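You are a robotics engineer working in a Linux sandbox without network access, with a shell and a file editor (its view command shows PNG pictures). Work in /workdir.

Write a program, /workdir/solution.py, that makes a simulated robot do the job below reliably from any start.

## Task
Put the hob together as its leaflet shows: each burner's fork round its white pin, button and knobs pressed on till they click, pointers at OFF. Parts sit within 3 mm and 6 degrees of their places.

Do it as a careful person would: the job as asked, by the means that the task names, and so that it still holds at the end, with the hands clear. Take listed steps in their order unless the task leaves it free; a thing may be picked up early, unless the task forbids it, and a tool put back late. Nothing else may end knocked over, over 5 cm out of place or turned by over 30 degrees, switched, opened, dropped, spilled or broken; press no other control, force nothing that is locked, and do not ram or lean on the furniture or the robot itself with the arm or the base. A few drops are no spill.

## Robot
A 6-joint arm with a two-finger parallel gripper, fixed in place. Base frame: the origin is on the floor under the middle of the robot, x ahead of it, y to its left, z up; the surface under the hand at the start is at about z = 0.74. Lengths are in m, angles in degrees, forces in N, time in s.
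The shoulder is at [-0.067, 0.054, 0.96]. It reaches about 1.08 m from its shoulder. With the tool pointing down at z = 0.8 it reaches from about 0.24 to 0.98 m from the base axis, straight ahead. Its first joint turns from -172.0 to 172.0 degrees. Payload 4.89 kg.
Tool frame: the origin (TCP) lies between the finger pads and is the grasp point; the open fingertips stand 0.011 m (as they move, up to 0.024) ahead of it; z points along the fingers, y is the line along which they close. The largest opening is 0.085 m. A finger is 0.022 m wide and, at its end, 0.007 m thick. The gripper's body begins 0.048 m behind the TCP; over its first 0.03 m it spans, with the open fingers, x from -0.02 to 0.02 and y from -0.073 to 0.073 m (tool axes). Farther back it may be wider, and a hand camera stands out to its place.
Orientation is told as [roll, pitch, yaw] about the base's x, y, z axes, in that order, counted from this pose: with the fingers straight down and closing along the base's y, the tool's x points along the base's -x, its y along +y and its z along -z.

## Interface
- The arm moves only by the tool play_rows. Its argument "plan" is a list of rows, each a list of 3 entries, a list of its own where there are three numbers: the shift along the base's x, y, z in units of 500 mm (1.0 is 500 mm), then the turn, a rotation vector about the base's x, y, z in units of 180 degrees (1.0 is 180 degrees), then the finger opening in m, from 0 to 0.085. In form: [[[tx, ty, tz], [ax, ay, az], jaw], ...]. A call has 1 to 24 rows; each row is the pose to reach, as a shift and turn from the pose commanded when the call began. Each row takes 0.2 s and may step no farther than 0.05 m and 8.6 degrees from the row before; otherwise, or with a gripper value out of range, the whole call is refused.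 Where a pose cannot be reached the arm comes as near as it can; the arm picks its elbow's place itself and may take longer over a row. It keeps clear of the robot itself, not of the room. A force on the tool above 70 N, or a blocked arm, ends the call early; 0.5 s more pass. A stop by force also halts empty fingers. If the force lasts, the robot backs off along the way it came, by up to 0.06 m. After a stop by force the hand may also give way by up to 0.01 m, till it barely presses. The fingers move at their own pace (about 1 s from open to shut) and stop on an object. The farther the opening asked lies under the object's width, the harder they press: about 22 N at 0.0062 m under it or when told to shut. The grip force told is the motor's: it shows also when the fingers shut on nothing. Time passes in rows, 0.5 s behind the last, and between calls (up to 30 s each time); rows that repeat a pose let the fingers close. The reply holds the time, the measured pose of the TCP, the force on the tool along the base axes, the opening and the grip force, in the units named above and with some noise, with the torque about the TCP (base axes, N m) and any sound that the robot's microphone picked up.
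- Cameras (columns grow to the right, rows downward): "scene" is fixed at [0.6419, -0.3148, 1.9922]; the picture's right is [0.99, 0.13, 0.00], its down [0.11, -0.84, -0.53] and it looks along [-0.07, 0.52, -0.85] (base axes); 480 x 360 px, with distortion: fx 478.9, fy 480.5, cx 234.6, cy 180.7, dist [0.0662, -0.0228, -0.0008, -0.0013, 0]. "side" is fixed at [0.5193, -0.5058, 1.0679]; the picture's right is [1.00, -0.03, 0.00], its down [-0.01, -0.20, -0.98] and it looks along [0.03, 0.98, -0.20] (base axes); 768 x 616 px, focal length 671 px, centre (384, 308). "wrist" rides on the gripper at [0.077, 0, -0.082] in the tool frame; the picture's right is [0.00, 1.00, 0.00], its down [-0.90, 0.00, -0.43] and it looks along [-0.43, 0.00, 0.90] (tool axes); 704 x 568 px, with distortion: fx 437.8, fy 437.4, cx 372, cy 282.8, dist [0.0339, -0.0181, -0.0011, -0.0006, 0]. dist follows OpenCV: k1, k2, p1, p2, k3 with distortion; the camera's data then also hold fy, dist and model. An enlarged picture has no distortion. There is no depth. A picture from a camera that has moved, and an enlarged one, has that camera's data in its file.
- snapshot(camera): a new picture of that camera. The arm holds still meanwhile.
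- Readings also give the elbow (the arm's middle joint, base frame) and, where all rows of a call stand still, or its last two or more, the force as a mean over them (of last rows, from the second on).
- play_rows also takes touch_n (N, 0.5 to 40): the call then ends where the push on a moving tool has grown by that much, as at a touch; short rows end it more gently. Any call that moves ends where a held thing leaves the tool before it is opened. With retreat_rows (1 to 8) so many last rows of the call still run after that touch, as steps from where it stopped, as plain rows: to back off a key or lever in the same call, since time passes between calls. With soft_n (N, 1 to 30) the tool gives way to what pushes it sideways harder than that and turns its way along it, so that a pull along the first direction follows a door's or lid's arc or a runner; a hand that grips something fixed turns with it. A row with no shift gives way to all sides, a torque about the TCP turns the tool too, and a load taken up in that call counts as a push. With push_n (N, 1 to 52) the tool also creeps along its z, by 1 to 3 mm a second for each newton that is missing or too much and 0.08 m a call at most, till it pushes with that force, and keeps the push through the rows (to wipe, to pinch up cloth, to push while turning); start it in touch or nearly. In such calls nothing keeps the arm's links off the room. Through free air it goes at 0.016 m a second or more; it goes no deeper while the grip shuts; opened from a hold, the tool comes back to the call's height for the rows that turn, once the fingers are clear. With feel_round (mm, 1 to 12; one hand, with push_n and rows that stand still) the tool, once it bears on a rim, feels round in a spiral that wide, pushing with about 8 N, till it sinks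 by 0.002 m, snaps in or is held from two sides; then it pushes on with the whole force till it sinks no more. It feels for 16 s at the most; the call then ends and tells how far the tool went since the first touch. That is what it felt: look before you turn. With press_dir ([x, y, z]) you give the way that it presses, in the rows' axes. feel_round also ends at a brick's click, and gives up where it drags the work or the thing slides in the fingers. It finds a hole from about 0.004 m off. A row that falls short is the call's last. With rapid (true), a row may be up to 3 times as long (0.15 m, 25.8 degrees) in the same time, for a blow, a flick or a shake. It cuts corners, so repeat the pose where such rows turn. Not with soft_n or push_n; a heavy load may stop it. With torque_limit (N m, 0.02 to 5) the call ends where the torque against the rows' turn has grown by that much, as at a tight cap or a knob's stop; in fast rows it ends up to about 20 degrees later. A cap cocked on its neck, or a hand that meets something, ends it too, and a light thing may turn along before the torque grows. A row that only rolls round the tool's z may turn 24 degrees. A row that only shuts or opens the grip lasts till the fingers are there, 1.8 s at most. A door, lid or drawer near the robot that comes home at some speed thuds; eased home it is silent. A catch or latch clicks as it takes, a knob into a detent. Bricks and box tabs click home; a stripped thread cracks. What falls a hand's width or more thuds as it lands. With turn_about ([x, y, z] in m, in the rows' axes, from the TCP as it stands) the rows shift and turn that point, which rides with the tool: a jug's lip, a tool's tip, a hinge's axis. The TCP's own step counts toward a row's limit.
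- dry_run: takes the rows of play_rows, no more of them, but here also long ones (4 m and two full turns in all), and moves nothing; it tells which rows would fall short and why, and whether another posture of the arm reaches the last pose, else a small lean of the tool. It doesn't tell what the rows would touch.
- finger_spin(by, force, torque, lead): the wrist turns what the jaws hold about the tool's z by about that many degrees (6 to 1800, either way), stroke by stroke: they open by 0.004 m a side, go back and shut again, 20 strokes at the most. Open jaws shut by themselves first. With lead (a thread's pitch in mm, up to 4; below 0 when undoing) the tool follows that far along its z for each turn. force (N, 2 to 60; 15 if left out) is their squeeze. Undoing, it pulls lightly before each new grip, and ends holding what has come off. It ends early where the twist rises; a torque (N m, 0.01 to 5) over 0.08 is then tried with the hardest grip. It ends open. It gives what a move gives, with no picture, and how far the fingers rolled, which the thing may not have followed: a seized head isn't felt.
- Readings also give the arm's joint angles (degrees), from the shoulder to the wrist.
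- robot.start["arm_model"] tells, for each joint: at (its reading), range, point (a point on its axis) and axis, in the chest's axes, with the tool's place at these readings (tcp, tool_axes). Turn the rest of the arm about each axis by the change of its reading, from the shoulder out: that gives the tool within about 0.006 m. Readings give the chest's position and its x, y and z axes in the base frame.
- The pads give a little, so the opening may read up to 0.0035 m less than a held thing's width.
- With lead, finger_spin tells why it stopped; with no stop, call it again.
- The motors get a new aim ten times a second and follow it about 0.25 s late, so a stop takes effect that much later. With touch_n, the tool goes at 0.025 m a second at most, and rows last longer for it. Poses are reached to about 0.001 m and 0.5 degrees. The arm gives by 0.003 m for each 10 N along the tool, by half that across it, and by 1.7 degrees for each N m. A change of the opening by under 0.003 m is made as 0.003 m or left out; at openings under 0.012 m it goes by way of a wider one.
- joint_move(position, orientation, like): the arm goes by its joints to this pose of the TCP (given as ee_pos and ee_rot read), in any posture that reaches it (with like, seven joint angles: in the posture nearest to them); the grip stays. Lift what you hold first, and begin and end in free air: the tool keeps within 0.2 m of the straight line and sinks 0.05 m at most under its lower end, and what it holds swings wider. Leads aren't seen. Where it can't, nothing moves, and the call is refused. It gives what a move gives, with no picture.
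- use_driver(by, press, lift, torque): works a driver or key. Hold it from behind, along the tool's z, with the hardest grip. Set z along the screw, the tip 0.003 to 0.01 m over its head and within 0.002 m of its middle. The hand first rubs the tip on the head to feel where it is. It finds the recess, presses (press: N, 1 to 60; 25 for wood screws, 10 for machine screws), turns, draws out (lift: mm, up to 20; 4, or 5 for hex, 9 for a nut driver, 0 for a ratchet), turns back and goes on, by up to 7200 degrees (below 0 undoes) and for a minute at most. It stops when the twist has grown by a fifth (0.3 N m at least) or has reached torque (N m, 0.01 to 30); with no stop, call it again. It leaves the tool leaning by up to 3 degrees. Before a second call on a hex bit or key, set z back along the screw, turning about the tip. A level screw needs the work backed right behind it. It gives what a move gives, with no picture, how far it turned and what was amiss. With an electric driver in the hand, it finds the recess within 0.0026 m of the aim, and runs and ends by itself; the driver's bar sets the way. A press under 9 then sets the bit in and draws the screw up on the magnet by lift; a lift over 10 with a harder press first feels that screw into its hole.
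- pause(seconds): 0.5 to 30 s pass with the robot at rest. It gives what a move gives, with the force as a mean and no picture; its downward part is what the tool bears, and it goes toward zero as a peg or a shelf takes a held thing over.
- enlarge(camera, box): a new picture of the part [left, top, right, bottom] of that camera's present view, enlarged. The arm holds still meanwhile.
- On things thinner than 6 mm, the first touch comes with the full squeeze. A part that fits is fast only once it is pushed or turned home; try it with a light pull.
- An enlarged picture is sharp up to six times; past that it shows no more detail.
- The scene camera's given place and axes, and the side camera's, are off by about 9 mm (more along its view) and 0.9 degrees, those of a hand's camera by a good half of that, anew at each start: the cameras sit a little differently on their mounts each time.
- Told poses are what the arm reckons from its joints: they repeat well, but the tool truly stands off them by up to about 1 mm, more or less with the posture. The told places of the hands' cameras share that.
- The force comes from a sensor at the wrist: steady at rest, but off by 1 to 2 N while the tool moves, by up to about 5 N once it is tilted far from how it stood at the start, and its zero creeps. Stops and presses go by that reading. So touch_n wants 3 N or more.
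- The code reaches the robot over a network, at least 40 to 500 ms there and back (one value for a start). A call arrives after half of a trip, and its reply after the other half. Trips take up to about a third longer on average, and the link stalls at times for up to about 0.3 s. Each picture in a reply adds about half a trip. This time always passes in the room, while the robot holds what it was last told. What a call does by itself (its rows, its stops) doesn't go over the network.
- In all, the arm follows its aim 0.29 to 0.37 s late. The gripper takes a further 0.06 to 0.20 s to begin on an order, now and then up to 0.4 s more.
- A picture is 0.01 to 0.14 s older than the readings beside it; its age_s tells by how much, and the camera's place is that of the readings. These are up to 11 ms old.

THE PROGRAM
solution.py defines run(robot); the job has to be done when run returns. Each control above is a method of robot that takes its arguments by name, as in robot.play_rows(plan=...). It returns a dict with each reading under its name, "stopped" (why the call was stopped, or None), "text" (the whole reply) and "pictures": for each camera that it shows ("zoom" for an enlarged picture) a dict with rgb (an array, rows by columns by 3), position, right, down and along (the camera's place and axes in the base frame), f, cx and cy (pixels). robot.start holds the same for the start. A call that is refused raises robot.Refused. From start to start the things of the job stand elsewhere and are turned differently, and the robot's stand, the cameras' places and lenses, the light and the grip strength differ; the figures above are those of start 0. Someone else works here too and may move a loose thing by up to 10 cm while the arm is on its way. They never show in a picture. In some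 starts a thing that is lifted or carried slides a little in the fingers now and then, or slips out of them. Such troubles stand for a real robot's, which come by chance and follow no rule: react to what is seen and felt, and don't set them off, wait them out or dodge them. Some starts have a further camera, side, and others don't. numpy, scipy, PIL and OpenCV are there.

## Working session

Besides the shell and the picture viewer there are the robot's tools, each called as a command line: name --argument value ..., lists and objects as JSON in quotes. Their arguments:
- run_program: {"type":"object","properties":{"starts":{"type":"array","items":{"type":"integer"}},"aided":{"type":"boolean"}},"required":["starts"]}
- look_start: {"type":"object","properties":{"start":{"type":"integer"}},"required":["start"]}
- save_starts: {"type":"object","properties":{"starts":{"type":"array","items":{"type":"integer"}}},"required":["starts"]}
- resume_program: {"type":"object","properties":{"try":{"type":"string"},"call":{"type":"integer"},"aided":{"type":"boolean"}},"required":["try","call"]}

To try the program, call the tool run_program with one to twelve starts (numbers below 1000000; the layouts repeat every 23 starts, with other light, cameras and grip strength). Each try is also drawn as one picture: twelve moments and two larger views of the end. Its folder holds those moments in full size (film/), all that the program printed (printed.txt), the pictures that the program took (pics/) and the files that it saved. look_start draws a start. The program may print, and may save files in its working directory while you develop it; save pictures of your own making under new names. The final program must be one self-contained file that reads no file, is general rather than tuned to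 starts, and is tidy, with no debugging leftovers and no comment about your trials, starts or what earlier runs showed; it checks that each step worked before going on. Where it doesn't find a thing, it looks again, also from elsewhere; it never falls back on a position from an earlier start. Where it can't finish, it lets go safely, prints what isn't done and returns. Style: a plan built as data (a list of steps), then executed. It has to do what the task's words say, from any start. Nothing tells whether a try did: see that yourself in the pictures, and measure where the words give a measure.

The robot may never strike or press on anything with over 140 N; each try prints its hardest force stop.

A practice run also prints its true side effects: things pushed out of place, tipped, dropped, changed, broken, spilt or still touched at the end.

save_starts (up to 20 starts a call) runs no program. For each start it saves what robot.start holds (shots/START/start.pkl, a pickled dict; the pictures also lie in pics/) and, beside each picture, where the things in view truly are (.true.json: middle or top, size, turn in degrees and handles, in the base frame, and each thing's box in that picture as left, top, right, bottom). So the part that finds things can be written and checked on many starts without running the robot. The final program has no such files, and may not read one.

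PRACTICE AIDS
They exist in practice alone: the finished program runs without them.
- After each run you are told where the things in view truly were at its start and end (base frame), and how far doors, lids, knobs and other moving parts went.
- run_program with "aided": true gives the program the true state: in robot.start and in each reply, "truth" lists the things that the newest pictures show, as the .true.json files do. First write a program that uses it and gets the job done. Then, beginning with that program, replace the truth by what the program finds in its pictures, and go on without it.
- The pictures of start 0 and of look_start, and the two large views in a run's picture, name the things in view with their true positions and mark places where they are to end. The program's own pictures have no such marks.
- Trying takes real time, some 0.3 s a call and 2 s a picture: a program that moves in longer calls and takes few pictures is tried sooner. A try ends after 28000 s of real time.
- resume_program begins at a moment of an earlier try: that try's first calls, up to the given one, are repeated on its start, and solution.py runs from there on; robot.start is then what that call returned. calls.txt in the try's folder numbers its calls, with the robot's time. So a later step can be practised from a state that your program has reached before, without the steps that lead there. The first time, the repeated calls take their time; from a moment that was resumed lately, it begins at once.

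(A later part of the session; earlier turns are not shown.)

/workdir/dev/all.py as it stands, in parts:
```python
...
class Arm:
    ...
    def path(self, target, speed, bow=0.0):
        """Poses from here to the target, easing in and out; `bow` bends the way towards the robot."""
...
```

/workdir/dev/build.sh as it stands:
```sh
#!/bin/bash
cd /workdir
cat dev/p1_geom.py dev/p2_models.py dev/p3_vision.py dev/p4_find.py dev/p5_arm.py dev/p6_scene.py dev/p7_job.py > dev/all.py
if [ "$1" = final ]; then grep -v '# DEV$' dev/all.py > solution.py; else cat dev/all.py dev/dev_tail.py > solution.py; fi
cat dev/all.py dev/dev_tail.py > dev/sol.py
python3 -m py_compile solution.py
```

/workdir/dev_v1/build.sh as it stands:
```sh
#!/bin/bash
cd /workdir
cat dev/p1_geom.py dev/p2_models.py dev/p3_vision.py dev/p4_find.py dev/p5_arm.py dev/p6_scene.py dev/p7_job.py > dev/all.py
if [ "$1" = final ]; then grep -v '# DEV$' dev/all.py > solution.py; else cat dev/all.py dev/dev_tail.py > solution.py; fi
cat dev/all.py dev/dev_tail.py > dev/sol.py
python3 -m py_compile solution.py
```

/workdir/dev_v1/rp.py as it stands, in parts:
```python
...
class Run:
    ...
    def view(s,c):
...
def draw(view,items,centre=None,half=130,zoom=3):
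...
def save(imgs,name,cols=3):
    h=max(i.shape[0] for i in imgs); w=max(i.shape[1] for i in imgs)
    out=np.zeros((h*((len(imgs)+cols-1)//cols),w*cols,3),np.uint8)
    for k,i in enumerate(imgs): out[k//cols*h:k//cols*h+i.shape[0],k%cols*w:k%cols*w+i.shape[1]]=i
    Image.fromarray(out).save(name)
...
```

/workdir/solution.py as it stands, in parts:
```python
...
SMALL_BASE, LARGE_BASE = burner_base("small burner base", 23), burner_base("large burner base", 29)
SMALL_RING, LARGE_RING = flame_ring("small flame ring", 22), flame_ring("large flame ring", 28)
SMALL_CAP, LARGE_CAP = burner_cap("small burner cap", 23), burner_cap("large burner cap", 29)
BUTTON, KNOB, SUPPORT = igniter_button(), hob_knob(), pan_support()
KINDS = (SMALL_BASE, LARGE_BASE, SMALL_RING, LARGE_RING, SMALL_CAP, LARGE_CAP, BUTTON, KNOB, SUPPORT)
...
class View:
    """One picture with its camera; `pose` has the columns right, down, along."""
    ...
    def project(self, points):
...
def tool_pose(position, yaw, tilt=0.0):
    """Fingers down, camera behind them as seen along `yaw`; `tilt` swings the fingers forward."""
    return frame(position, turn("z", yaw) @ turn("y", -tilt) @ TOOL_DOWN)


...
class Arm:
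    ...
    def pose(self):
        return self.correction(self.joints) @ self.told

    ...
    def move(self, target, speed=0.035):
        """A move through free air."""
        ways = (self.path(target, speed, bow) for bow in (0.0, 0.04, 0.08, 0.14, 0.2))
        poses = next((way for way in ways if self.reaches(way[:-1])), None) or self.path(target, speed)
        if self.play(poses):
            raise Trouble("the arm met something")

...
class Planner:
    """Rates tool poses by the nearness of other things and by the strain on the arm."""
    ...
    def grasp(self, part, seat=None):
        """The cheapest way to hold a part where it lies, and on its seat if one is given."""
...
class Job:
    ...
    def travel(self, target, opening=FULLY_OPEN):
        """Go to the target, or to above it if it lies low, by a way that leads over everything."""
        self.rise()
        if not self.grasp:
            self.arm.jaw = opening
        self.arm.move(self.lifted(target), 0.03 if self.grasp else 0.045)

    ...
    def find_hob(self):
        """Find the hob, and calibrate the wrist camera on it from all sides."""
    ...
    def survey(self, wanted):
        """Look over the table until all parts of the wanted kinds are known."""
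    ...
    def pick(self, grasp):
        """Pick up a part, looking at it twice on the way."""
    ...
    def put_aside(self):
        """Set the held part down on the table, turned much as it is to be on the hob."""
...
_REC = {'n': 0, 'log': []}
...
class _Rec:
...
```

```bash
cd /workdir; cut -c1-260 runs/012_start18/log.txt | sed -n 12,75p; echo ======; cut -c1-260 runs/012_start23/log.txt | sed -n 12,60p
```

```text
[22] survey -0.03 -0.35 missing ['large burner base', 'small flame ring', 'small burner cap', 'igniter button', 'knob', 'pan support']
[24] survey -0.13 0 missing ['small flame ring', 'pan support']
[26] survey -0.03 0.35 missing []
[26] small burner base
[26]  pick small burner base [619.87 214.08 740.45] lean 0 yaw 47 tilt 0 open 0.057999999999999996 cost 0.09
[28]   seen d(-0.6 -0.0 -0.2 | -0.0 0.0 0.1)
[30]   close 0.95 1.0 d(-0.0 0.2 0.1 | 0.0 -0.1 0.2)
[32]   width 46.0
[33]     ! 59.7 None stopped in row 6: the held thing left the tool; th [0.6185, 0.2139, 0.8503] 0.0048
[33] TROUBLE the part left the fingers
[33] small burner base
[36] small burner base
[36]  pick small burner base [618.53 212.63 740.3 ] lean 0 yaw 48 tilt 0 open 0.057999999999999996 cost 0.1
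[38]   seen d(0.2 -0.3 0.0 | -0.0 -0.0 0.5)
[40]   close 1.0 1.0 d(0.1 0.2 0.4 | 0.0 -0.1 -0.1)
[42]   width 46.0
[43]     ! 76.2 None stopped in row 7: the held thing left the tool; th [0.6181, 0.2128, 0.872] 0.0092
[43] TROUBLE the part left the fingers
[43] small burner base
[50]   search small burner base [(0.69, 0, array([572., 223., 741.])), (0.69, 0, array([572., 223., 741.])), (0.69, 0, array([572., 223., 741.])), (0.69, 0, array([572., 223., 741.]))]
[50] small burner base
[50]  pick small burner base [572.49 223.13 730.64] lean 0 yaw 55 tilt 0 open 0.057999999999999996 cost 0.16
[52]   seen d(0.0 0.0 0.0 | 0.0 0.0 0.0)
[54]   close 0.63 1.0 d(-0.3 -0.1 0.4 | -0.3 0.2 1.5)
[56]   width 46.0
[58]   grip 0.43 0.83 d(-1.2 0.1 -0.3 | -0.1 0.2 -0.3)
[58]  aside small burner base [619.28 214.24 740.45] 0
[63] small burner base
[70]   search small burner base [(0.68, 1, array([620., 215., 742.])), (0.68, 1, array([620., 215., 742.])), (0.68, 1, array([620., 215., 742.])), (0.68, 1, array([620., 215., 742.]))]
[70] small burner base
[70]  pick small burner base [620.42 215.15 730.9 ] lean 1 yaw 45 tilt 0 open 0.057999999999999996 cost 0.08
[72]   seen d(0.0 0.0 0.0 | 0.0 0.0 0.0)
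[74]   close 0.61 1.0 d(-0.2 -0.0 -0.1 | -0.2 0.7 2.1)
[76]   width 46.0
[78]   grip 0.46 0.83 d(-1.4 0.5 -0.3 | 0.1 0.1 -0.4)
[78]  aside small burner base [619.28 214.24 740.45] 0
[83] small burner base
[90]   search small burner base [(0.67, 0, array([620., 214., 741.])), (0.66, 0, array([620., 214., 741.])), (0.66, 0, array([620., 214., 741.])), (0.66, 0, array([620., 214., 741.]))]
[90] small burner base
[90]  pick small burner base [619.83 214.33 730.53] lean 0 yaw 44 tilt 0 open 0.057999999999999996 cost 0.08
[92]   seen d(0.0 0.0 0.0 | 0.0 0.0 0.0)
[94]   close 0.63 1.0 d(-0.5 -0.0 0.2 | -0.0 0.3 2.4)
[96]   width 46.0
[98]   grip 0.51 0.84 d(-0.4 0.4 -0.0 | 0.1 0.1 -0.3)
[98]  aside small burner base [619.28 214.24 740.45] 0
[103] small burner base
[110]   search small burner base [(0.67, 1, array([620., 215., 741.])), (0.67, 1, array([620., 215., 741.])), (0.67, 1, array([620., 215., 741.])), (0.67, 1, array([620., 215., 741.]))]
[110] small burner base
[110]  pick small burner base [620.29 214.85 730.73] lean 1 yaw 45 tilt 0 open 0.057999999999999996 cost 0.08
[112]   seen d(0.0 0.0 0.0 | 0.0 0.0 0.0)
[114]   close 0.63 1.0 d(-0.2 0.1 -0.3 | -0.1 0.5 2.3)
[116]   width 46.0
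[118]   grip 0.31 0.84 d(-0.9 0.2 -0.0 | 0.2 -0.2 0.7)
[118]   SLID 0.52 0.83 tool d(4.4 0.7 0.5 | 0.6 -6.1 -0.6)
[118]  aside small burner base [619.28 214.24 740.45] 0
[123] small burner base
[130]   search small burner base [(0.68, 0, array([623., 218., 741.])), (0.68, 0, array([623., 218., 741.])), (0.68, 0, array([623., 218., 741.])), (0.68, 0, array([623., 218., 741.]))]
[130] small burner base
[130]  pick small burner base [623.54 218.18 730.62] lean 0 yaw 43 tilt 0 open 0.057999999999999996 cost 0.07
[132]   seen d(0.0 0.0 0.0 | 0.0 0.0 0.0)
[134]   close 0.63 1.0 d(-0.1 0.0 0.3 | -0.2 0.2 2.3)
[136]   width 46.0
[138]   grip 0.57 0.84 d(-0.9 0.0 -0.3 | -0.0 0.3 0.3)
[138]  aside small burner base [619.28 214.24 740.45] 0
======
[22] survey -0.03 -0.35 missing ['large burner base', 'small flame ring', 'small burner cap', 'igniter button', 'knob', 'pan support']
[24] survey -0.13 0 missing ['large burner base', 'small flame ring', 'pan support']
[26] survey -0.03 0.35 missing ['large burner base']
[28] survey -0.12 0.22 missing ['knob']
[30] survey 0.12 0.4 missing ['knob']
[32] survey -0.1 0.55 missing ['knob']
[34] survey -0.12 -0.22 missing ['knob']
[36] survey 0.12 -0.4 missing ['knob']
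[38] survey -0.1 -0.55 missing ['knob']
[40] survey -0.2 0 missing []
[40] small burner base
[40]  pick small burner base [607.64 254.97 739.36] lean 0 yaw -11 tilt 0 open 0.057999999999999996 cost 0.59
[42]   seen d(-0.3 -0.2 0.1 | -0.0 0.0 -0.2)
[44]   close 0.05 1.0 d(0.3 0.6 -0.1 | -0.0 0.0 -0.1)
[44] TROUBLE the part is no longer as it was
[44] small burner base
[47] small burner base
[47]  pick small burner base [593.93 179.27 739.33] lean 0 yaw -17 tilt 0 open 0.057999999999999996 cost 0.59
[49]   seen d(-0.4 0.1 0.0 | 0.0 0.0 0.1)
[51]   close 0.94 1.0 d(0.1 0.0 0.3 | -0.0 -0.1 -0.2)
[53]   width 45.9
[55]   grip 0.87 0.84 d(-0.5 -0.3 -0.3 | -0.2 0.2 -0.9)
[56]     ! 107.1 thud stopped in row 8: the held thing left the tool; th [0.6196, 0.2936, 0.8774] 0.018
[56] TROUBLE the part left the fingers
[56] small burner base
[63]   search small burner base [(0.59, 0, array([608., 326., 740.])), (0.59, 0, array([608., 326., 740.])), (0.59, 0, array([608., 326., 740.])), (0.59, 0, array([608., 326., 740.]))]
[63] small burner base
[63]  pick small burner base [607.79 326.   729.67] lean 0 yaw -34 tilt 0 open 0.057999999999999996 cost 0.26
[65]   seen d(0.0 0.0 0.0 | 0.0 0.0 0.0)
[67]   close 0.54 1.0 d(-0.0 -0.2 0.4 | -0.4 0.0 -0.5)
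[69]   width 45.9
[71]   grip 0.5 0.83 d(-0.6 -0.1 -0.2 | 0.1 -0.0 0.2)
[71]  aside small burner base [593.62 179.39 739.38] -60
[76] small burner base
[83]   search small burner base [(0.6, 180, array([594., 180., 762.])), (0.6, 180, array([594., 180., 762.])), (0.6, 180, array([594., 180., 762.])), (0.6, 180, array([594., 180., 762.]))]
[83] small burner base
[83] TROUBLE the small burner base cannot be got at
[83] small burner base
[90]   search small burner base [(0.65, 0, array([594., 180., 740.])), (0.65, 0, array([594., 180., 740.])), (0.65, 0, array([594., 180., 740.])), (0.65, 0, array([594., 180., 740.]))]
[90] small burner base
[90]  pick small burner base [594.25 179.76 729.53] lean 0 yaw 77 tilt 0 open 0.057999999999999996 cost 0.4
[92]   seen d(0.0 0.0 0.0 | 0.0 0.0 0.0)
[94]   close 0.57 1.0 d(0.0 -0.0 0.6 | 0.1 -0.0 0.9)
[96]   width 45.6
[98]   grip 0.57 0.83 d(0.5 -0.3 -0.3 | -0.3 0.1 -4.3)
[98]  aside small burner base [593.62 179.39 739.38] -75
[103] small burner base
[110]   search small burner base [(0.68, 0, array([594., 179., 740.])), (0.68, 0, array([594., 179., 740.])), (0.68, 0, array([594., 179., 740.])), (0.68, 0, array([594., 179., 740.]))]
[110] small burner base
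```

View /workdir/runs/012_start23/film.png

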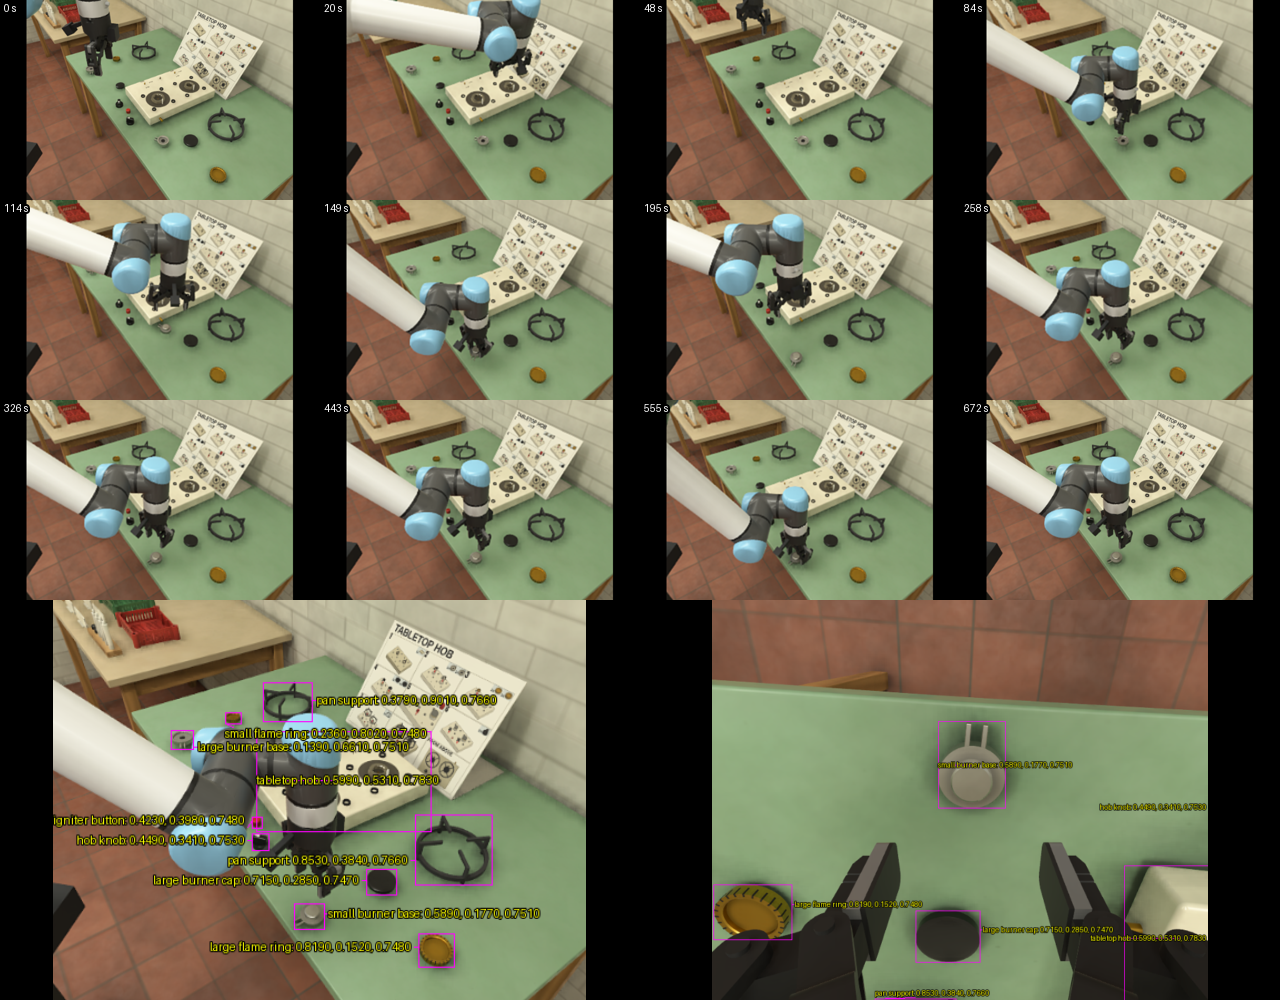

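```bash
cd /workdir; cat > /tmp/t1.py <<'E'
import sys; sys.path.insert(0,'/workdir/dev')
from rp import *
r=Run(12,18); print(sorted(r.files))
ims=[]
for c in (45,47,50,52,54,58):
    if c in r.files:
        v=r.view(c); ims.append(draw(v,[],centre=np.array([.5725,.223,.75]) if c<58 else v.hand[:3,3],half=100,zoom=3))
save(ims,'/tmp/a.png',3)
E
python3 /tmp/t1.py; grep -n "heard\|thud" runs/012_start18/calls.txt | head; sed -n 30,46p runs/012_start18/calls.txt | cut -c1-200
```

```text
[3, 5, 7, 9, 11, 14, 16, 18, 20, 22, 24, 26, 28, 30, 36, 38, 40, 45, 47, 50, 52, 54, 58, 65, 67, 70, 72, 74, 78, 85, 87, 90, 92, 94, 98, 105, 107, 110, 112, 114, 118, 125, 127, 130, 132, 134, 138, 145, 147, 150, 152, 154, 158, 165, 167, 170, 172, 174, 178, 185, 187, 190, 192, 194, 198, 205, 207, 210, 212, 214, 218, 225, 227, 230, 232, 234, 238, 245, 247, 250, 252, 254, 258, 265, 267, 270, 272, 274, 278, 285, 287, 290, 292, 294, 298, 305, 307, 310, 312, 314, 318]
30 54.2 s snapshot
31 56.4 s play_rows
32 57.9 s play_rows
33 59.7 s play_rows
34 61.0 s play_rows
35 63.4 s play_rows
36 63.4 s snapshot
37 66.9 s play_rows
38 67.0 s snapshot
39 69.4 s play_rows
40 69.5 s snapshot
41 71.7 s play_rows
42 74.2 s play_rows
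43 76.2 s play_rows
44 78.5 s play_rows
45 78.6 s snapshot
46 83.3 s play_rows
```

View /tmp/a.png

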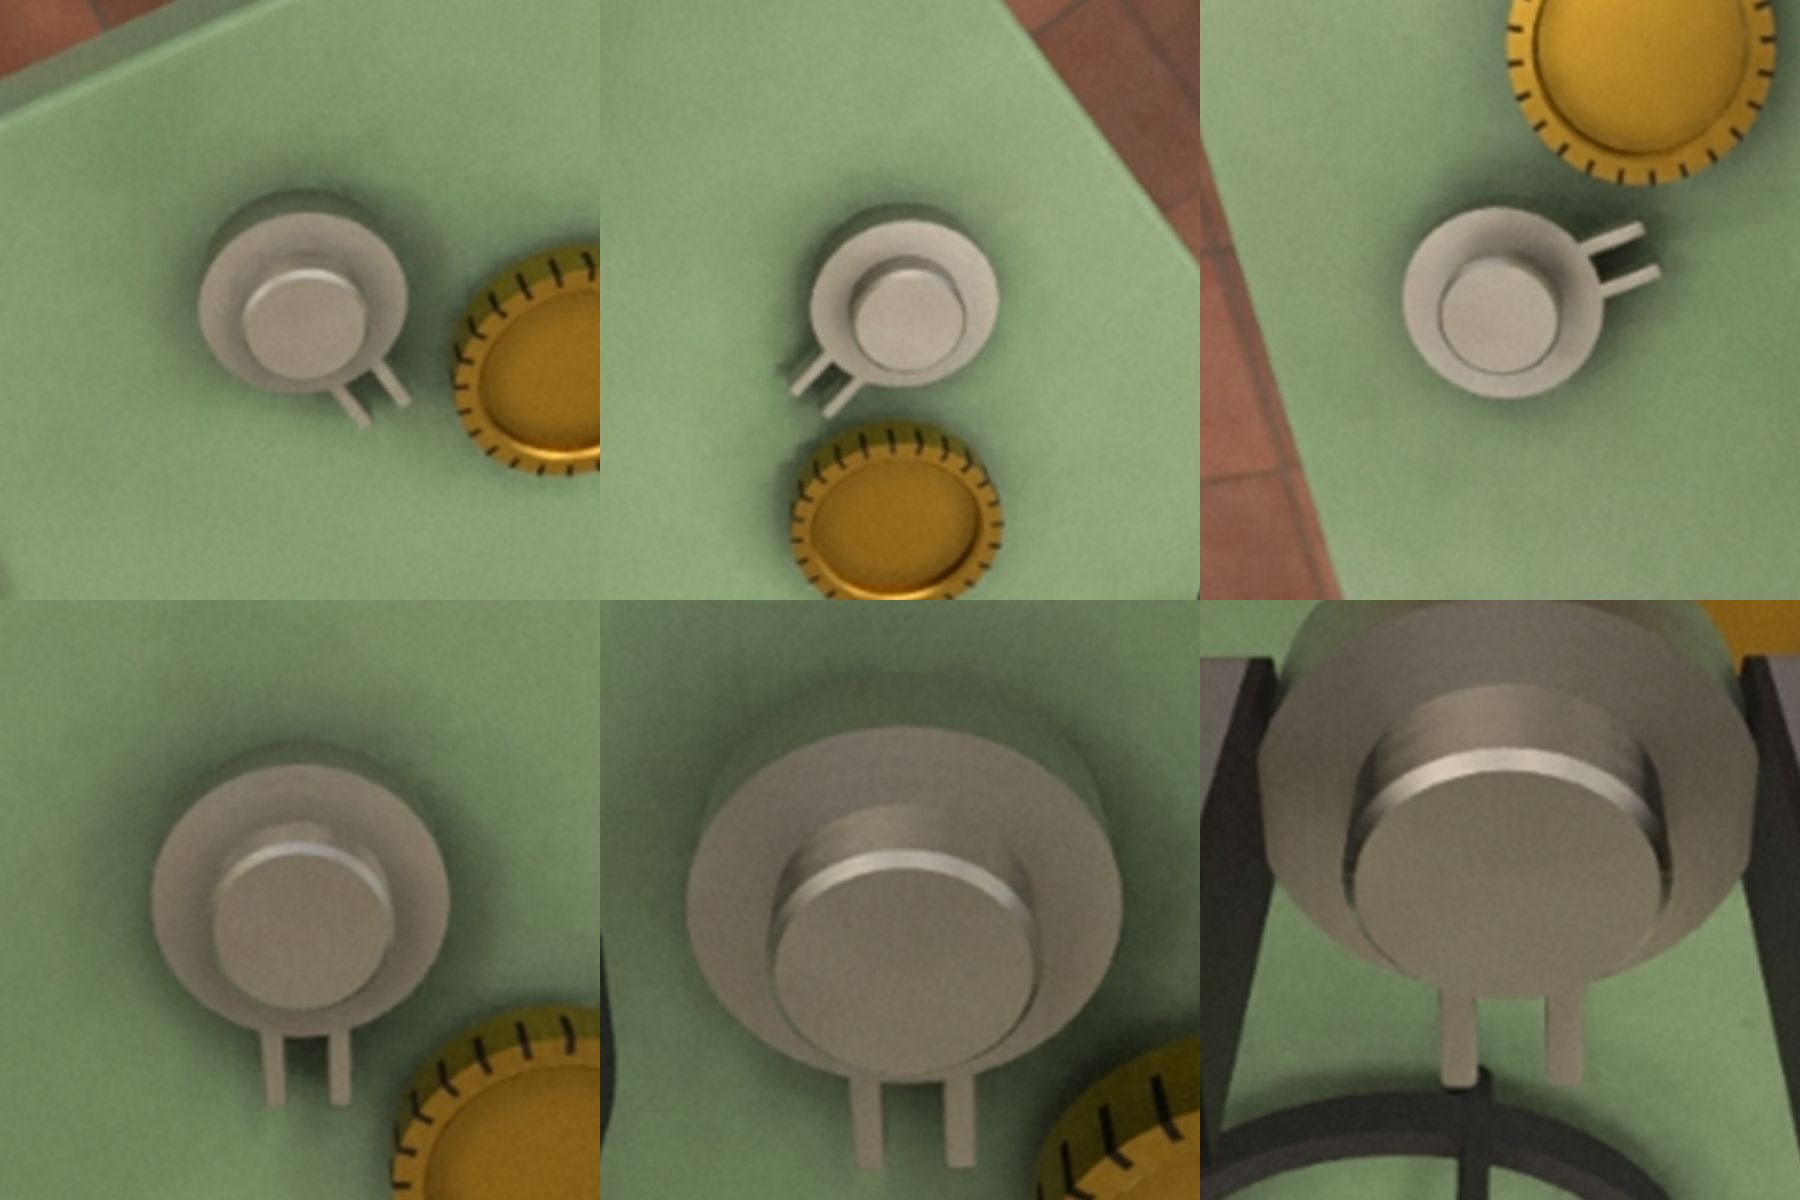

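```bash
cd /workdir; grep -H -B3 "left the tool" runs/01[012]_*/log.txt runs/010_*/printed.txt 2>/dev/null | grep -E "pick|width|left the tool|grip" | cut -c1-220; echo; grep -H -E "SLID" runs/01[012]_*/log.txt runs/010_*/printed.txt | grep -v -E "start18|start23"| cut -c1-200; cat shots/0/pics/*wrist.true.json | head -c 1200
```

```text
runs/012_start17/log.txt-[185]   width 12.8
runs/012_start17/log.txt:[186]     ! 314.0 None stopped in row 9: the held thing left the tool; th [0.3985, 0.3863, 0.8911] 0.0
runs/012_start18/log.txt-[32]   width 46.0
runs/012_start18/log.txt:[33]     ! 59.7 None stopped in row 6: the held thing left the tool; th [0.6185, 0.2139, 0.8503] 0.0048
runs/012_start18/log.txt-[42]   width 46.0
runs/012_start18/log.txt:[43]     ! 76.2 None stopped in row 7: the held thing left the tool; th [0.6181, 0.2128, 0.872] 0.0092
runs/012_start23/log.txt-[53]   width 45.9
runs/012_start23/log.txt-[55]   grip 0.87 0.84 d(-0.5 -0.3 -0.3 | -0.2 0.2 -0.9)
runs/012_start23/log.txt:[56]     ! 107.1 thud stopped in row 8: the held thing left the tool; th [0.6196, 0.2936, 0.8774] 0.018
runs/010_start0/printed.txt-[31]   width 46.0 [-0.18 -0.35  0.67]
runs/010_start0/printed.txt:[32]     ! 62.2 None stopped in row 8: the held thing left the tool; the commanded pose is now the measured one [0.6073, 0.2558, 0.8787] 0.0307
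runs/010_start0/printed.txt-[60]   width 58.0 [ 0.07 -0.07  0.4 ]
runs/010_start0/printed.txt:[61]     ! 109.2 None stopped in row 6: the held thing left the tool; the commanded pose is now the measured one [0.1364, 0.6678, 0.8535] 0.026
runs/010_start0/printed.txt-[89]   width 44.0 [-0.17 -0.18  0.17]
runs/010_start0/printed.txt-[91]   grip 0.79 0.76 d(-0.0 0.6 0.0 | -0.1 0.0 0.1) 0.044
runs/010_start0/printed.txt:[92]     ! 157.7 None stopped in row 7: the held thing left the tool; the commanded pose is now the measured one [0.3904, 0.722, 0.8748] 0.0088
runs/010_start11/printed.txt-[186]   width 12.7 [-1.38  0.77  1.53]
runs/010_start11/printed.txt-[188]   grip 0.92 0.55 d(-0.7 -0.2 -0.0 | -0.2 0.0 0.1) 0.0127
runs/010_start11/printed.txt:[189]     ! 322.6 thud stopped in row 5: the held thing left the tool; the commanded pose is now the measured one [0.3691, 0.6626, 0.8949] 0.0
runs/010_start2/printed.txt-[205]   width 5.5 [0.54 0.17 0.14]
runs/010_start2/printed.txt:[206]     ! 315.1 thud stopped in row 9: the held thing left the tool; the commanded pose is now the measured one [0.1769, 0.8988, 0.9228] 0.0

runs/011_start13/log.txt:[194]   SLID 0.98 0.55 tool d(-0.2 -0.0 4.4 | 0.1 2.2 0.1)
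runs/011_start9/log.txt:[66]   SLID 0.73 0.87 tool d(-4.7 0.2 -0.1 | 0.0 -15.4 -1.4)
runs/011_start9/log.txt:[88]   SLID 0.81 0.86 tool d(-0.6 0.5 5.1 | -1.2 -0.5 1.5)
runs/012_start14/log.txt:[42]   SLID 0.98 0.86 tool d(-0.9 -0.1 3.3 | 0.4 0.7 2.7)
runs/012_start15/log.txt:[96]   SLID 0.89 0.73 tool d(-1.2 -0.1 1.3 | 0.3 -1.2 -0.7)
runs/012_start15/log.txt:[172]   SLID 0.81 0.54 tool d(-0.1 0.4 1.0 | -0.0 2.8 -0.5)
runs/012_start16/log.txt:[93]   SLID 0.95 0.7 tool d(-0.2 -0.1 5.6 | 0.0 0.3 1.2)
runs/012_start17/log.txt:[238]   SLID 0.74 0.62 tool d(18.9 0.1 11.0 | 0.0 22.0 -0.1)
runs/010_start0/printed.txt:[239]   SLID 0.67 0.53 tool d(2.9 0.1 2.3 | -0.2 3.5 0.0)
runs/010_start0/printed.txt:[258]   SLID 0.64 0.6 tool d(0.8 0.0 0.6 | -0.1 0.9 -0.1)
runs/010_start0/printed.txt:[260]   SLID 0.67 0.6 tool d(0.4 -0.0 0.5 | 0.3 0.8 0.3)
runs/010_start0/printed.txt:[263]   SLID 0.67 0.59 tool d(0.1 -0.1 0.2 | 0.4 0.2 0.2)
runs/010_start1/printed.txt:[153]   SLID 1.0 0.49 tool d(0.5 0.0 -4.2 | -1.0 -0.2 0.4)
runs/010_start11/printed.txt:[154]   SLID 1.0 0.47 tool d(1.1 0.1 -4.3 | -0.9 1.7 0.5)
runs/010_start11/printed.txt:[222]   SLID 0.67 0.55 tool d(0.1 -0.0 0.0 | 0.1 0.2 -0.1)
runs/010_start11/printed.txt:[241]   SLID 0.66 0.62 tool d(0.9 0.1 0.5 | 0.0 0.9 0.1)
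runs/010_start11/printed.txt:[243]   SLID 0.63 0.62 tool d(0.3 0.0 0.1 | 0.1 0.6 0.0)
runs/010_start11/printed.txt:[246]   SLID 0.66 0.63 tool d(0.1 -0.1 0.1 | 0.2 0.1 -0.0)
runs/010_start12/printed.txt:[76]   SLID 0.74 0.74 tool d(3.2 0.3 -3.1 | 1.7 1.5 -0.2)
runs/010_start12/printed.txt:[94]   SLID 0.79 0.77 tool d(2.2 0.2 -2.3 | 0.3 1.8 1.3)
runs/010_start12/printed.txt:[153]   SLID 1.0 0.47 tool d(0.8 -0.0 -5.4 | -0.2 0.3 -0.2)
runs/010_start12/printed.txt:[209]   SLID 0.7 0.67 tool d(-0.1 -0.0 0.1 | 0.1 -0.1 -0.0)
runs/010_start2/printed.txt:[155]   SLID 1.0 0.46 tool d(0.9 0.2 -5.3 | -1.3 -0.2 0.9)
runs/010_start4/printed.txt:[214]   SLID 0.74 0.49 tool d(0.6 0.0 0.4 | 0.0 0.8 0.0)
runs/010_start4/printed.txt:[216]   SLID 0.71 0.49 tool d(0.1 0.1 0.3 | -0.4 0.3 -0.2)
runs/010_start4/printed.txt:[233]   SLID 0.7 0.47 tool d(0.1 -0.0 0.3 | 0.1 0.4 -0.1)
runs/010_start5/printed.txt:[87]   SLID 0.81 0.75 tool d(2.8 -0.0 -2.7 | -0.4 1.3 0.2)
runs/010_start5/printed.txt:[234]   SLID 0.63 0.47 tool d(-0.1 -0.0 0.2 | 0.1 0.0 -0.0)
runs/010_start5/printed.txt:[236]   SLID 0.67 0.47 tool d(0.0 0.1 0.1 | -0.2 0.2 -0.0)
runs/010_start6/printed.txt:[154]   SLID 1.0 0.49 tool d(0.5 -0.0 -4.0 | 0.3 -1.0 0.6)
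runs/010_start6/printed.txt:[169]   SLID 0.74 0.53 tool d(0.2 0.4 0.6 | -0.0 2.8 0.2)
runs/010_start6/printed.txt:[192]   SLID 0.72 0.6 tool d(0.4 0.1 0.5 | 0.1 4.2 -0.2)
runs/010_start6/printed.txt:[194]   SLID 0.7 0.61 tool d(0.6 0.0 0.2 | -0.1 4.6 0.1)
runs/010_start6/printed.txt:[199]   SLID 0.75 0.61 tool d(0.6 -0.1 0.2 | 0.5 4.5 -0.4)
runs/010_start7/printed.txt:[160]   SLID 1.0 0.51 tool d(0.7 0.0 -3.2 | -0.3 -0.2 -0.4)
runs/010_start8/printed.txt:[95]   SLID 0.74 0.8 tool d(1.1 0.1 -1.0 | 0.7 0.8 0.5)
runs/010_start8/printed.txt:[154]   SLID 1.0 0.5 tool d(0.1 0.0 -3.0 | -0.2 -0.1 0.1)
runs/010_start8/printed.txt:[230]   SLID 0.71 0.54 tool d(-0.1 -0.0 -0.0 | 0.1 -0.1 0.1)
runs/010_start9/printed.txt:[96]   SLID 0.81 0.77 tool d(1.9 -0.1 -1.8 | 0.8 0.6 1.5)
{"time_s": 0.0, "things": [{"name": "tabletop hob", "centre": [0.599, 0.531, 0.783], "size": [0.36, 0.26, 0.086], "yaw": -138.0, "tilt": 0, "foot_top_z": [0.74, 0.826], "box": [166, 379, 492, 583]}, {"name": "small burner base", "centre": [0.6, 0.257, 0.751], "size": [0.046, 0.06, 0.022], "yaw": 79.0, "tilt": 0, "foot_top_z": [0.74, 0.762]}, {"name": "small flame ring", "centre": [0.236, 0.802, 0.748], "size": [0.044, 0.044, 0.016], "yaw": -166.0, "tilt": 0, "foot_top_z": [0.74, 0.756], "box": [571, 224, 628, 275]}, {"name": "small burner cap", "centre": [0.333, 0.567, 0.747], "size": [0.046, 0.046, 0.014], "yaw": -163.0, "tilt": 0, "foot_top_z": [0.74, 0.753], "box": [317, 317, 364, 360]}, {"name": "pan support", "centre": [0.379, 0.901, 0.766], "size": [0.145, 0.145, 0.053], "yaw": -51.0, "tilt": 0, "foot_top_z": [0.74, 0.793], "box": [589, 312, 744, 463]}, {"name": "large burner base", "centre": [0.139, 0.661, 0.751], "size": [0.058, 0.072, 0.022], "yaw": -157.0, "tilt": 0, "foot_top_z": [0.74, 0.761], "box":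 [405, 95, 498, 173]}, {"name": "large flame ring", "centre": [0.819, 0.152, 0.748], "size": [0.056, 0.056, 0.016], "yaw": -64.0, "tilt": 0, "foot_top_z": [0.74, 0.756]}, {"
```

```bash
cd /workdir; for s in 14 16 17 19; do echo == $s; grep -B4 -A8 TROUBLE runs/012_start$s/log.txt | cut -c1-200; done; cat runs/012_*/log.txt | grep "sits" | awk '{n=NF; print}' | sed -E 's/^\[[0-9]+\] +sits //' | sort | awk '{for(i=1;i<=NF;i++) if($i ~ /^[23]$/){k=""; for(j=1;j<=i;j++)k=k" "$j; s=$(i+1); if(!(k in m)||s<m[k])m[k]=s; c[k]++; break}} END{for(k in m)print k,c[k],m[k]}' | sort
```

```text
== 14
[25] small burner base
[25]  pick small burner base [404.07 311.07 739.96] lean 0 yaw 20 tilt 0 open 0.057999999999999996 cost 0.38
[27]   seen d(-0.2 -0.3 -0.2 | -0.1 -0.0 0.3)
[29]   close 0.0 1.0 d(0.0 0.0 0.0 | 0.0 0.0 0.0)
[29] TROUBLE the part is no longer as it was
[29] small burner base
[32] small burner base
[32]  pick small burner base [474.87 293.86 739.91] lean 0 yaw 20 tilt 0 open 0.057999999999999996 cost 0.38
[34]   seen d(-0.3 0.3 -0.3 | 0.0 -0.0 1.4)
[36]   close 0.95 1.0 d(0.4 0.0 -0.0 | 0.0 -0.2 0.5)
[38]   width 46.1
[40]   grip 0.96 0.84 d(-0.0 -0.5 -0.2 | 0.2 -0.0 0.2)
[42]   grip 0.58 0.84 d(-0.5 0.4 -0.5 | 0.2 0.4 -3.2)
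== 16
[162]   sits igniter button 2 0.87 1.0 d(-0.2 -0.4 0.8 | 0.8 0.6 -0.5)
[162] left knob
[162]  pick knob [269.58 621.18 739.68] lean 0 yaw -215 tilt 21 open 0.0247 cost 5.11
[164]   seen d(-0.3 0.4 -0.4 | 0.1 0.0 -0.8)
[164] TROUBLE the fingers have no room
[164] left knob
[164]  pick knob [269.33 621.62 739.31] lean 0 yaw 54 tilt 0 open 0.047 cost 5.82
[167]   seen d(-0.4 -0.3 0.1 | -0.1 0.0 -2.9)
[169]   close 0.84 1.0 d(0.3 -0.1 0.1 | -0.0 0.1 1.1)
[171]   width 33.5
[173]   grip 0.94 0.62 d(0.2 0.0 0.1 | -0.4 0.1 0.9)
[175]   grip 0.99 0.61 d(-0.1 0.0 0.0 | 0.3 0.2 0.0)
[175]   hob 1.0 0.31 d(-0.2 -0.4 0.4 | -0.0 -0.0 -0.0)
== 17
[181]   seen d(-0.2 -0.6 -0.0 | -0.1 0.1 -0.8)
[183]   close 0.86 0.93 d(0.1 0.2 0.0 | -0.0 0.2 0.1)
[185]   width 12.8
[186]     ! 314.0 None stopped in row 9: the held thing left the tool; th [0.3985, 0.3863, 0.8911] 0.0
[186] TROUBLE the part left the fingers
[186] right knob
[188] right knob
[188]  pick knob [397.64 386.67 740.91] lean 0 yaw 13 tilt 0 open 0.0247 cost 0.04
[190]   seen d(-0.1 0.2 0.1 | -0.0 0.1 0.5)
[192]   close 0.89 0.94 d(-0.0 0.2 -0.1 | -0.1 0.1 0.8)
[194]   width 12.8
[196]   grip 0.99 0.57 d(-0.4 0.8 0.0 | 0.1 0.0 -0.2)
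[198]   grip 0.9 0.57 d(-0.1 -0.1 0.2 | -0.3 0.3 0.2)
== 19
[25] small burner base
[25]  pick small burner base [667.5  331.   739.07] lean 0 yaw -69 tilt 0 open 0.057999999999999996 cost 0.54
[27]   seen d(-0.3 -0.1 0.0 | 0.0 -0.0 -0.1)
[29]   close 0.0 1.0 d(0.0 0.0 0.0 | 0.0 0.0 0.0)
[29] TROUBLE the part is no longer as it was
[29] small burner base
[32] small burner base
[32]  pick small burner base [760.39 304.77 739.02] lean 0 yaw -66 tilt 0 open 0.057999999999999996 cost 0.58
[34]   seen d(-0.1 -0.1 0.1 | 0.0 -0.1 0.0)
[36]   close 0.98 1.0 d(0.1 0.0 -0.0 | -0.1 -0.0 -0.1)
[38]   width 45.6
[40]   grip 0.92 0.83 d(-0.6 -0.1 -0.3 | 0.3 -0.1 -0.2)
[42]   grip 1.0 0.83 d(-0.0 -0.0 -0.0 | -0.1 0.0 0.1)
--
[185]   push 20 d(-0.1 -0.6 0.4 | -0.3 0.1 -0.0) [-0.3 -1.7  1.8] True
[190]   sits left knob 2 0.84 1.0 d(0.5 0.6 -0.2 | 0.3 -1.1 0.2)
[190] right knob
[190]  pick knob [212.34 703.39 739.41] lean 0 yaw 35 tilt 21 open 0.0247 cost 1.59
[192] TROUBLE the part is no longer where it was
[192] right knob
[195] right knob
[195]  pick knob [212.73 702.87 739.14] lean 0 yaw 33 tilt 21 open 0.0247 cost 1.6
[197]   seen d(-0.3 -0.3 0.1 | 0.0 0.1 1.0)
[199]   close 0.75 1.0 d(-0.4 -0.2 0.6 | -0.1 0.1 -0.2)
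[201]   width 13.1
[203]   grip 0.84 0.67 d(0.4 -0.4 0.1 | -0.2 0.1 0.2)
[205]   grip 0.82 0.67 d(-0.0 -0.1 0.0 | -0.2 0.2 -0.1)
 igniter button 2 10 0.8
 igniter button 3 10 0.74
 large burner base 2 10 0.81
 large burner cap 2 10 0.74
 large burner cap 3 10 0.6
 large flame ring 2 10 0.68
 left knob 2 10 0.73
 left knob 3 10 0.83
 pan support of the large burner 2 10 0.69
 pan support of the large burner 3 10 0.66
 pan support of the small burner 2 10 0.72
 pan support of the small burner 3 10 0.74
 right knob 2 10 0.73
 right knob 3 10 0.83
 small burner base 2 10 0.79
 small burner cap 2 10 0.73
 small burner cap 3 10 0.74
 small flame ring 2 10 0.6
```

```bash
cd /workdir; python3 - <<'E'
import pickle,numpy as np
np.set_printoptions(precision=4,suppress=True)
s=pickle.load(open('shots/0/start.pkl','rb'))
m=s['arm_model']
for k in m: print(k); print(np.array(m[k]) if not isinstance(m[k],str) else m[k])
E
cat > dev/x_under.py <<'E'

def run(robot):
    _REC['file'] = open('log.txt', 'w')
    robot = _Rec(robot)
    job = Job(robot); arm = job.arm
    shots = []
    def shot(name, half=90):
        v = View(robot.start['pictures']['side'])
        c = v.project(arm.pose[:3, 3] - arm.pose[:3, 2] * (0.1 if half > 100 else -0.02))
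        p = robot.enlarge(camera='side', box=[int(c[0] - half), int(c[1] - half), int(c[0] + half), int(c[1] + half)])['pictures']['zoom']
        shots.append((name, p, arm.pose, arm.joints, arm.opening, job.in_hand if job.grasp else None))
    job.find_hob(); job.survey(KINDS)
    for yaw, tilt in ((0, 0), (90, 0), (0, -60), (0, 45)):
        job.travel(tool_pose((0.55, 0.1, 0.98), yaw, tilt)); shot(f'hand{yaw}_{tilt}', 200)
    for kind in (SMALL_BASE, LARGE_BASE, SMALL_RING, LARGE_RING, SMALL_CAP, LARGE_CAP, BUTTON, KNOB):
        for attempt in range(3):
            try:
                part = [p for p in job.scene.loose if p.kind is kind][0]
                job.pick(Planner(job.scene, arm.chain, part).grasp(part))
                job.travel(tool_pose((0.55, -0.1, 1.0), 90, 0))
                arm.move(tool_pose((0.53, -0.2, 1.04), 0, 0)); shot(kind.name + ' side', 90)
                arm.move(tool_pose((0.53, -0.2, 1.04), 80, -65)); shot(kind.name + ' under', 90)
                arm.move(tool_pose((0.55, 0.1, 1.0), 30, 0))
                job.put_aside(); job.lost = []
                break
            except (Trouble, IndexError) as t:
                print(kind.name, t); job.grasp = None; arm.least_opening = -1
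                job.survey([kind])
    _pickle.dump(shots, open('shots.pkl', 'wb'))
E
dev/build.sh; cat dev/x_under.py >> solution.py
```

```text
at
[ 66.77  15.16   0.    87.59 102.76  90.02  66.75]
range
[[-170.  170.]
 [ -95.  112.]
 [   0.    0.]
 [   2.  164.]
 [ -66.  273.]
 [-170.  170.]
 [-175.  175.]]
point
[[ 0.06    0.      0.    ]
 [-0.0668  0.0544  0.    ]
 [-0.0668  0.0544  0.    ]
 [ 0.0974  0.1049  0.4102]
 [ 0.2482  0.4562  0.3236]
 [ 0.1315  0.5063  0.3236]
 [ 0.171   0.5982  0.2237]]
axis
[[ 0.      0.      1.    ]
 [-0.9189  0.3944  0.    ]
 [ 0.      0.      0.    ]
 [-0.9189  0.3944  0.    ]
 [ 0.9189 -0.3944  0.    ]
 [-0.3944 -0.9189 -0.0001]
 [ 0.0004 -0.0001 -1.    ]]
slides
[False False False False False False False]
tcp
[0.171  0.5982 0.0816]
tool_axes
[[-1.     -0.0003 -0.0004]
 [-0.0003  1.     -0.0001]
 [ 0.0004 -0.0001 -1.    ]]
```

look_start --start 1

```text
clock: 0.0
ee_pos: [0.3964, 0.2829, 1.1116]
ee_rot: [0.0, 0.0, 0.0]
force: [0.0, 0.0, 0.0]
ft_torque: [0.0, 0.0, 0.0]
gripper_width: 0.0852
grasp_force: 0.1
joint angles: [22.3, -9.8, 0.0, 103.5, 93.7, 90.0, 22.3]
elbow: [-0.01, -0.021, 1.379]
chest position: [-0.0001, 0.0001, 0.9601]
chest axes: [[1.0, 0.0, 0.0], [0.0, 1.0, 0.0], [0.0, 0.0, 1.0]]
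pictures: runs/013_start1/pics/000_scene.png, runs/013_start1/pics/000_wrist.png, runs/013_start1/pics/000_side.png
```

```bash
cd /workdir; python3 - <<'E'
import pickle,numpy as np
np.set_printoptions(precision=2,suppress=True)
for n in range(23):
    s=pickle.load(open(f'shots/{n}/start.pkl','rb'))
    p=s['pictures'].get('side'); print(n, None if p is None else (np.array(p['position']),np.array(p['along'])))
E
```

```text
0 (array([ 0.52, -0.51,  1.07]), array([ 0.03,  0.98, -0.2 ]))
1 (array([-0.6,  1.3,  1.3]), array([ 0.79, -0.49, -0.36]))
2 (array([ 0.76, -0.75,  1.25]), array([-0.23,  0.93, -0.29]))
3 (array([-0.42,  0.96,  1.07]), array([ 0.85, -0.48, -0.21]))
4 (array([-0.84,  0.91,  1.21]), array([ 0.92, -0.29, -0.27]))
5 (array([-0.3 ,  0.96,  1.21]), array([ 0.82, -0.41, -0.39]))
6 (array([ 0.72, -0.37,  1.2 ]), array([-0.23,  0.92, -0.33]))
7 (array([ 0.5 , -0.3 ,  1.25]), array([-0.02,  0.91, -0.41]))
8 (array([ 0.55, -0.77,  1.15]), array([ 0.05,  0.98, -0.21]))
9 (array([-0.88,  0.9 ,  1.48]), array([ 0.85, -0.2 , -0.49]))
10 (array([ 0.68, -0.43,  1.11]), array([-0.07,  0.96, -0.27]))
11 (array([ 0.31, -0.42,  1.29]), array([ 0.17,  0.89, -0.42]))
12 (array([ 0.49, -0.4 ,  1.17]), array([ 0.05,  0.95, -0.3 ]))
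13 (array([ 0.57, -0.78,  1.13]), array([-0.08,  0.97, -0.21]))
14 (array([-0.59,  0.75,  1.12]), array([ 0.96, -0.17, -0.24]))
15 (array([-0.98,  0.51,  1.27]), array([ 0.96,  0.08, -0.28]))
16 (array([ 0.32, -0.64,  1.44]), array([ 0.12,  0.89, -0.43]))
17 (array([-0.81,  0.78,  1.41]), array([ 0.88, -0.21, -0.43]))
18 (array([-0.41,  0.99,  1.14]), array([ 0.83, -0.42, -0.36]))
19 (array([ 0.66, -0.67,  1.36]), array([-0.13,  0.91, -0.39]))
20 (array([ 0.65, -0.65,  1.12]), array([-0.17,  0.97, -0.19]))
21 (array([ 0.99, -0.34,  1.09]), array([-0.46,  0.86, -0.23]))
22 (array([ 0.58, -0.68,  1.36]), array([-0.04,  0.93, -0.37]))
```

```bash
cd /workdir; sed -i 's/(0.55, 0.1, 0.98)/(0.64, 0.1, 0.93)/; s/(0.55, -0.1, 1.0), 90, 0/(0.62, 0.0, 1.0), 30, 0/; s/(0.53, -0.2, 1.04), 0, 0/(0.66, -0.13, 1.07), 0, 0/; s/(0.53, -0.2, 1.04), 80, -65/(0.66, -0.13, 1.03), 90, -75/' dev/x_under.py; dev/build.sh; cat dev/x_under.py >> solution.py
```

```text
(no output)
```

run_program --starts '[10]'

```text
start 10: the program ran to its end; ended at 1538 s after 657 calls; force stops 0; side effects: sr small base on the floor; sr small crown on the floor; sr small cap on the floor; sr small knob on the floor; sr large base on the floor; sr large crown on the floor; picture: runs/014_start10/film.png
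truly, at the start (base frame, m): tabletop hob middle [0.617, 0.635, 0.783], turned -47.0 degrees; small burner base middle [0.723, 0.222, 0.751], turned -99.0 degrees; small flame ring middle [0.206, 0.935, 0.748], turned -68.0 degrees; small burner cap middle [0.325, 0.729, 0.747], turned 125.0 degrees; pan support middle [0.489, 0.939, 0.766], turned 50.0 degrees; large burner base middle [0.367, 0.602, 0.751], turned -6.0 degrees; large flame ring middle [0.804, 0.174, 0.748], turned -20.0 degrees; large burner cap middle [0.679, 0.338, 0.747], turned 140.0 degrees; pan support middle [0.915, 0.5, 0.766], turned 142.0 degrees; hob knob middle [0.469, 0.513, 0.753], turned -76.0 degrees; hob knob middle [0.559, 0.384, 0.753], turned 69.0 degrees; igniter button middle [0.544, 0.466, 0.748], turned -102.0 degrees
truly, at the end (base frame, m): tabletop hob middle [0.617, 0.635, 0.783], turned -47.0 degrees; small burner base middle [0.781, -0.443, 0.011], turned 29.0 degrees; small flame ring middle [0.812, -0.187, 0.008], turned -101.0 degrees; small burner cap middle [0.599, -0.072, 0.007], turned -23.0 degrees; pan support middle [0.489, 0.939, 0.766], turned 50.0 degrees; large burner base middle [0.488, -0.113, 0.011], turned 42.0 degrees; large flame ring middle [0.659, -0.168, 0.008], turned -4.0 degrees; large burner cap middle [0.66, -0.168, 0.018], turned -151.0 degrees; pan support middle [0.915, 0.5, 0.766], turned 142.0 degrees; hob knob middle [0.717, 0.091, 0.013], turned -29.0 degrees; hob knob middle [0.126, -0.153, 0.059], turned 41.0 degrees; igniter button middle [0.743, -0.011, 0.008], turned 76.0 degrees
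small burner base the arm fell short
small burner base list index out of range
small burner base list index out of range
large burner base the arm fell short
large burner base list index out of range
large burner base list index out of range
small flame ring list index out of range
small flame ring the arm fell short
small flame ring list index out of range
large flame ring list index out of range
large flame ring the arm fell short
large flame ring list index out of range
small burner cap the arm fell short
small burner cap list index out of range
small burner cap the part is no longer where it was
large burner cap list index out of range
large burner cap the arm fell short
large burner cap list index out of range
igniter button the arm fell short
igniter button list index out of range
igniter button list index out of range
knob the arm fell short
knob list index out of range
knob the arm fell short
```

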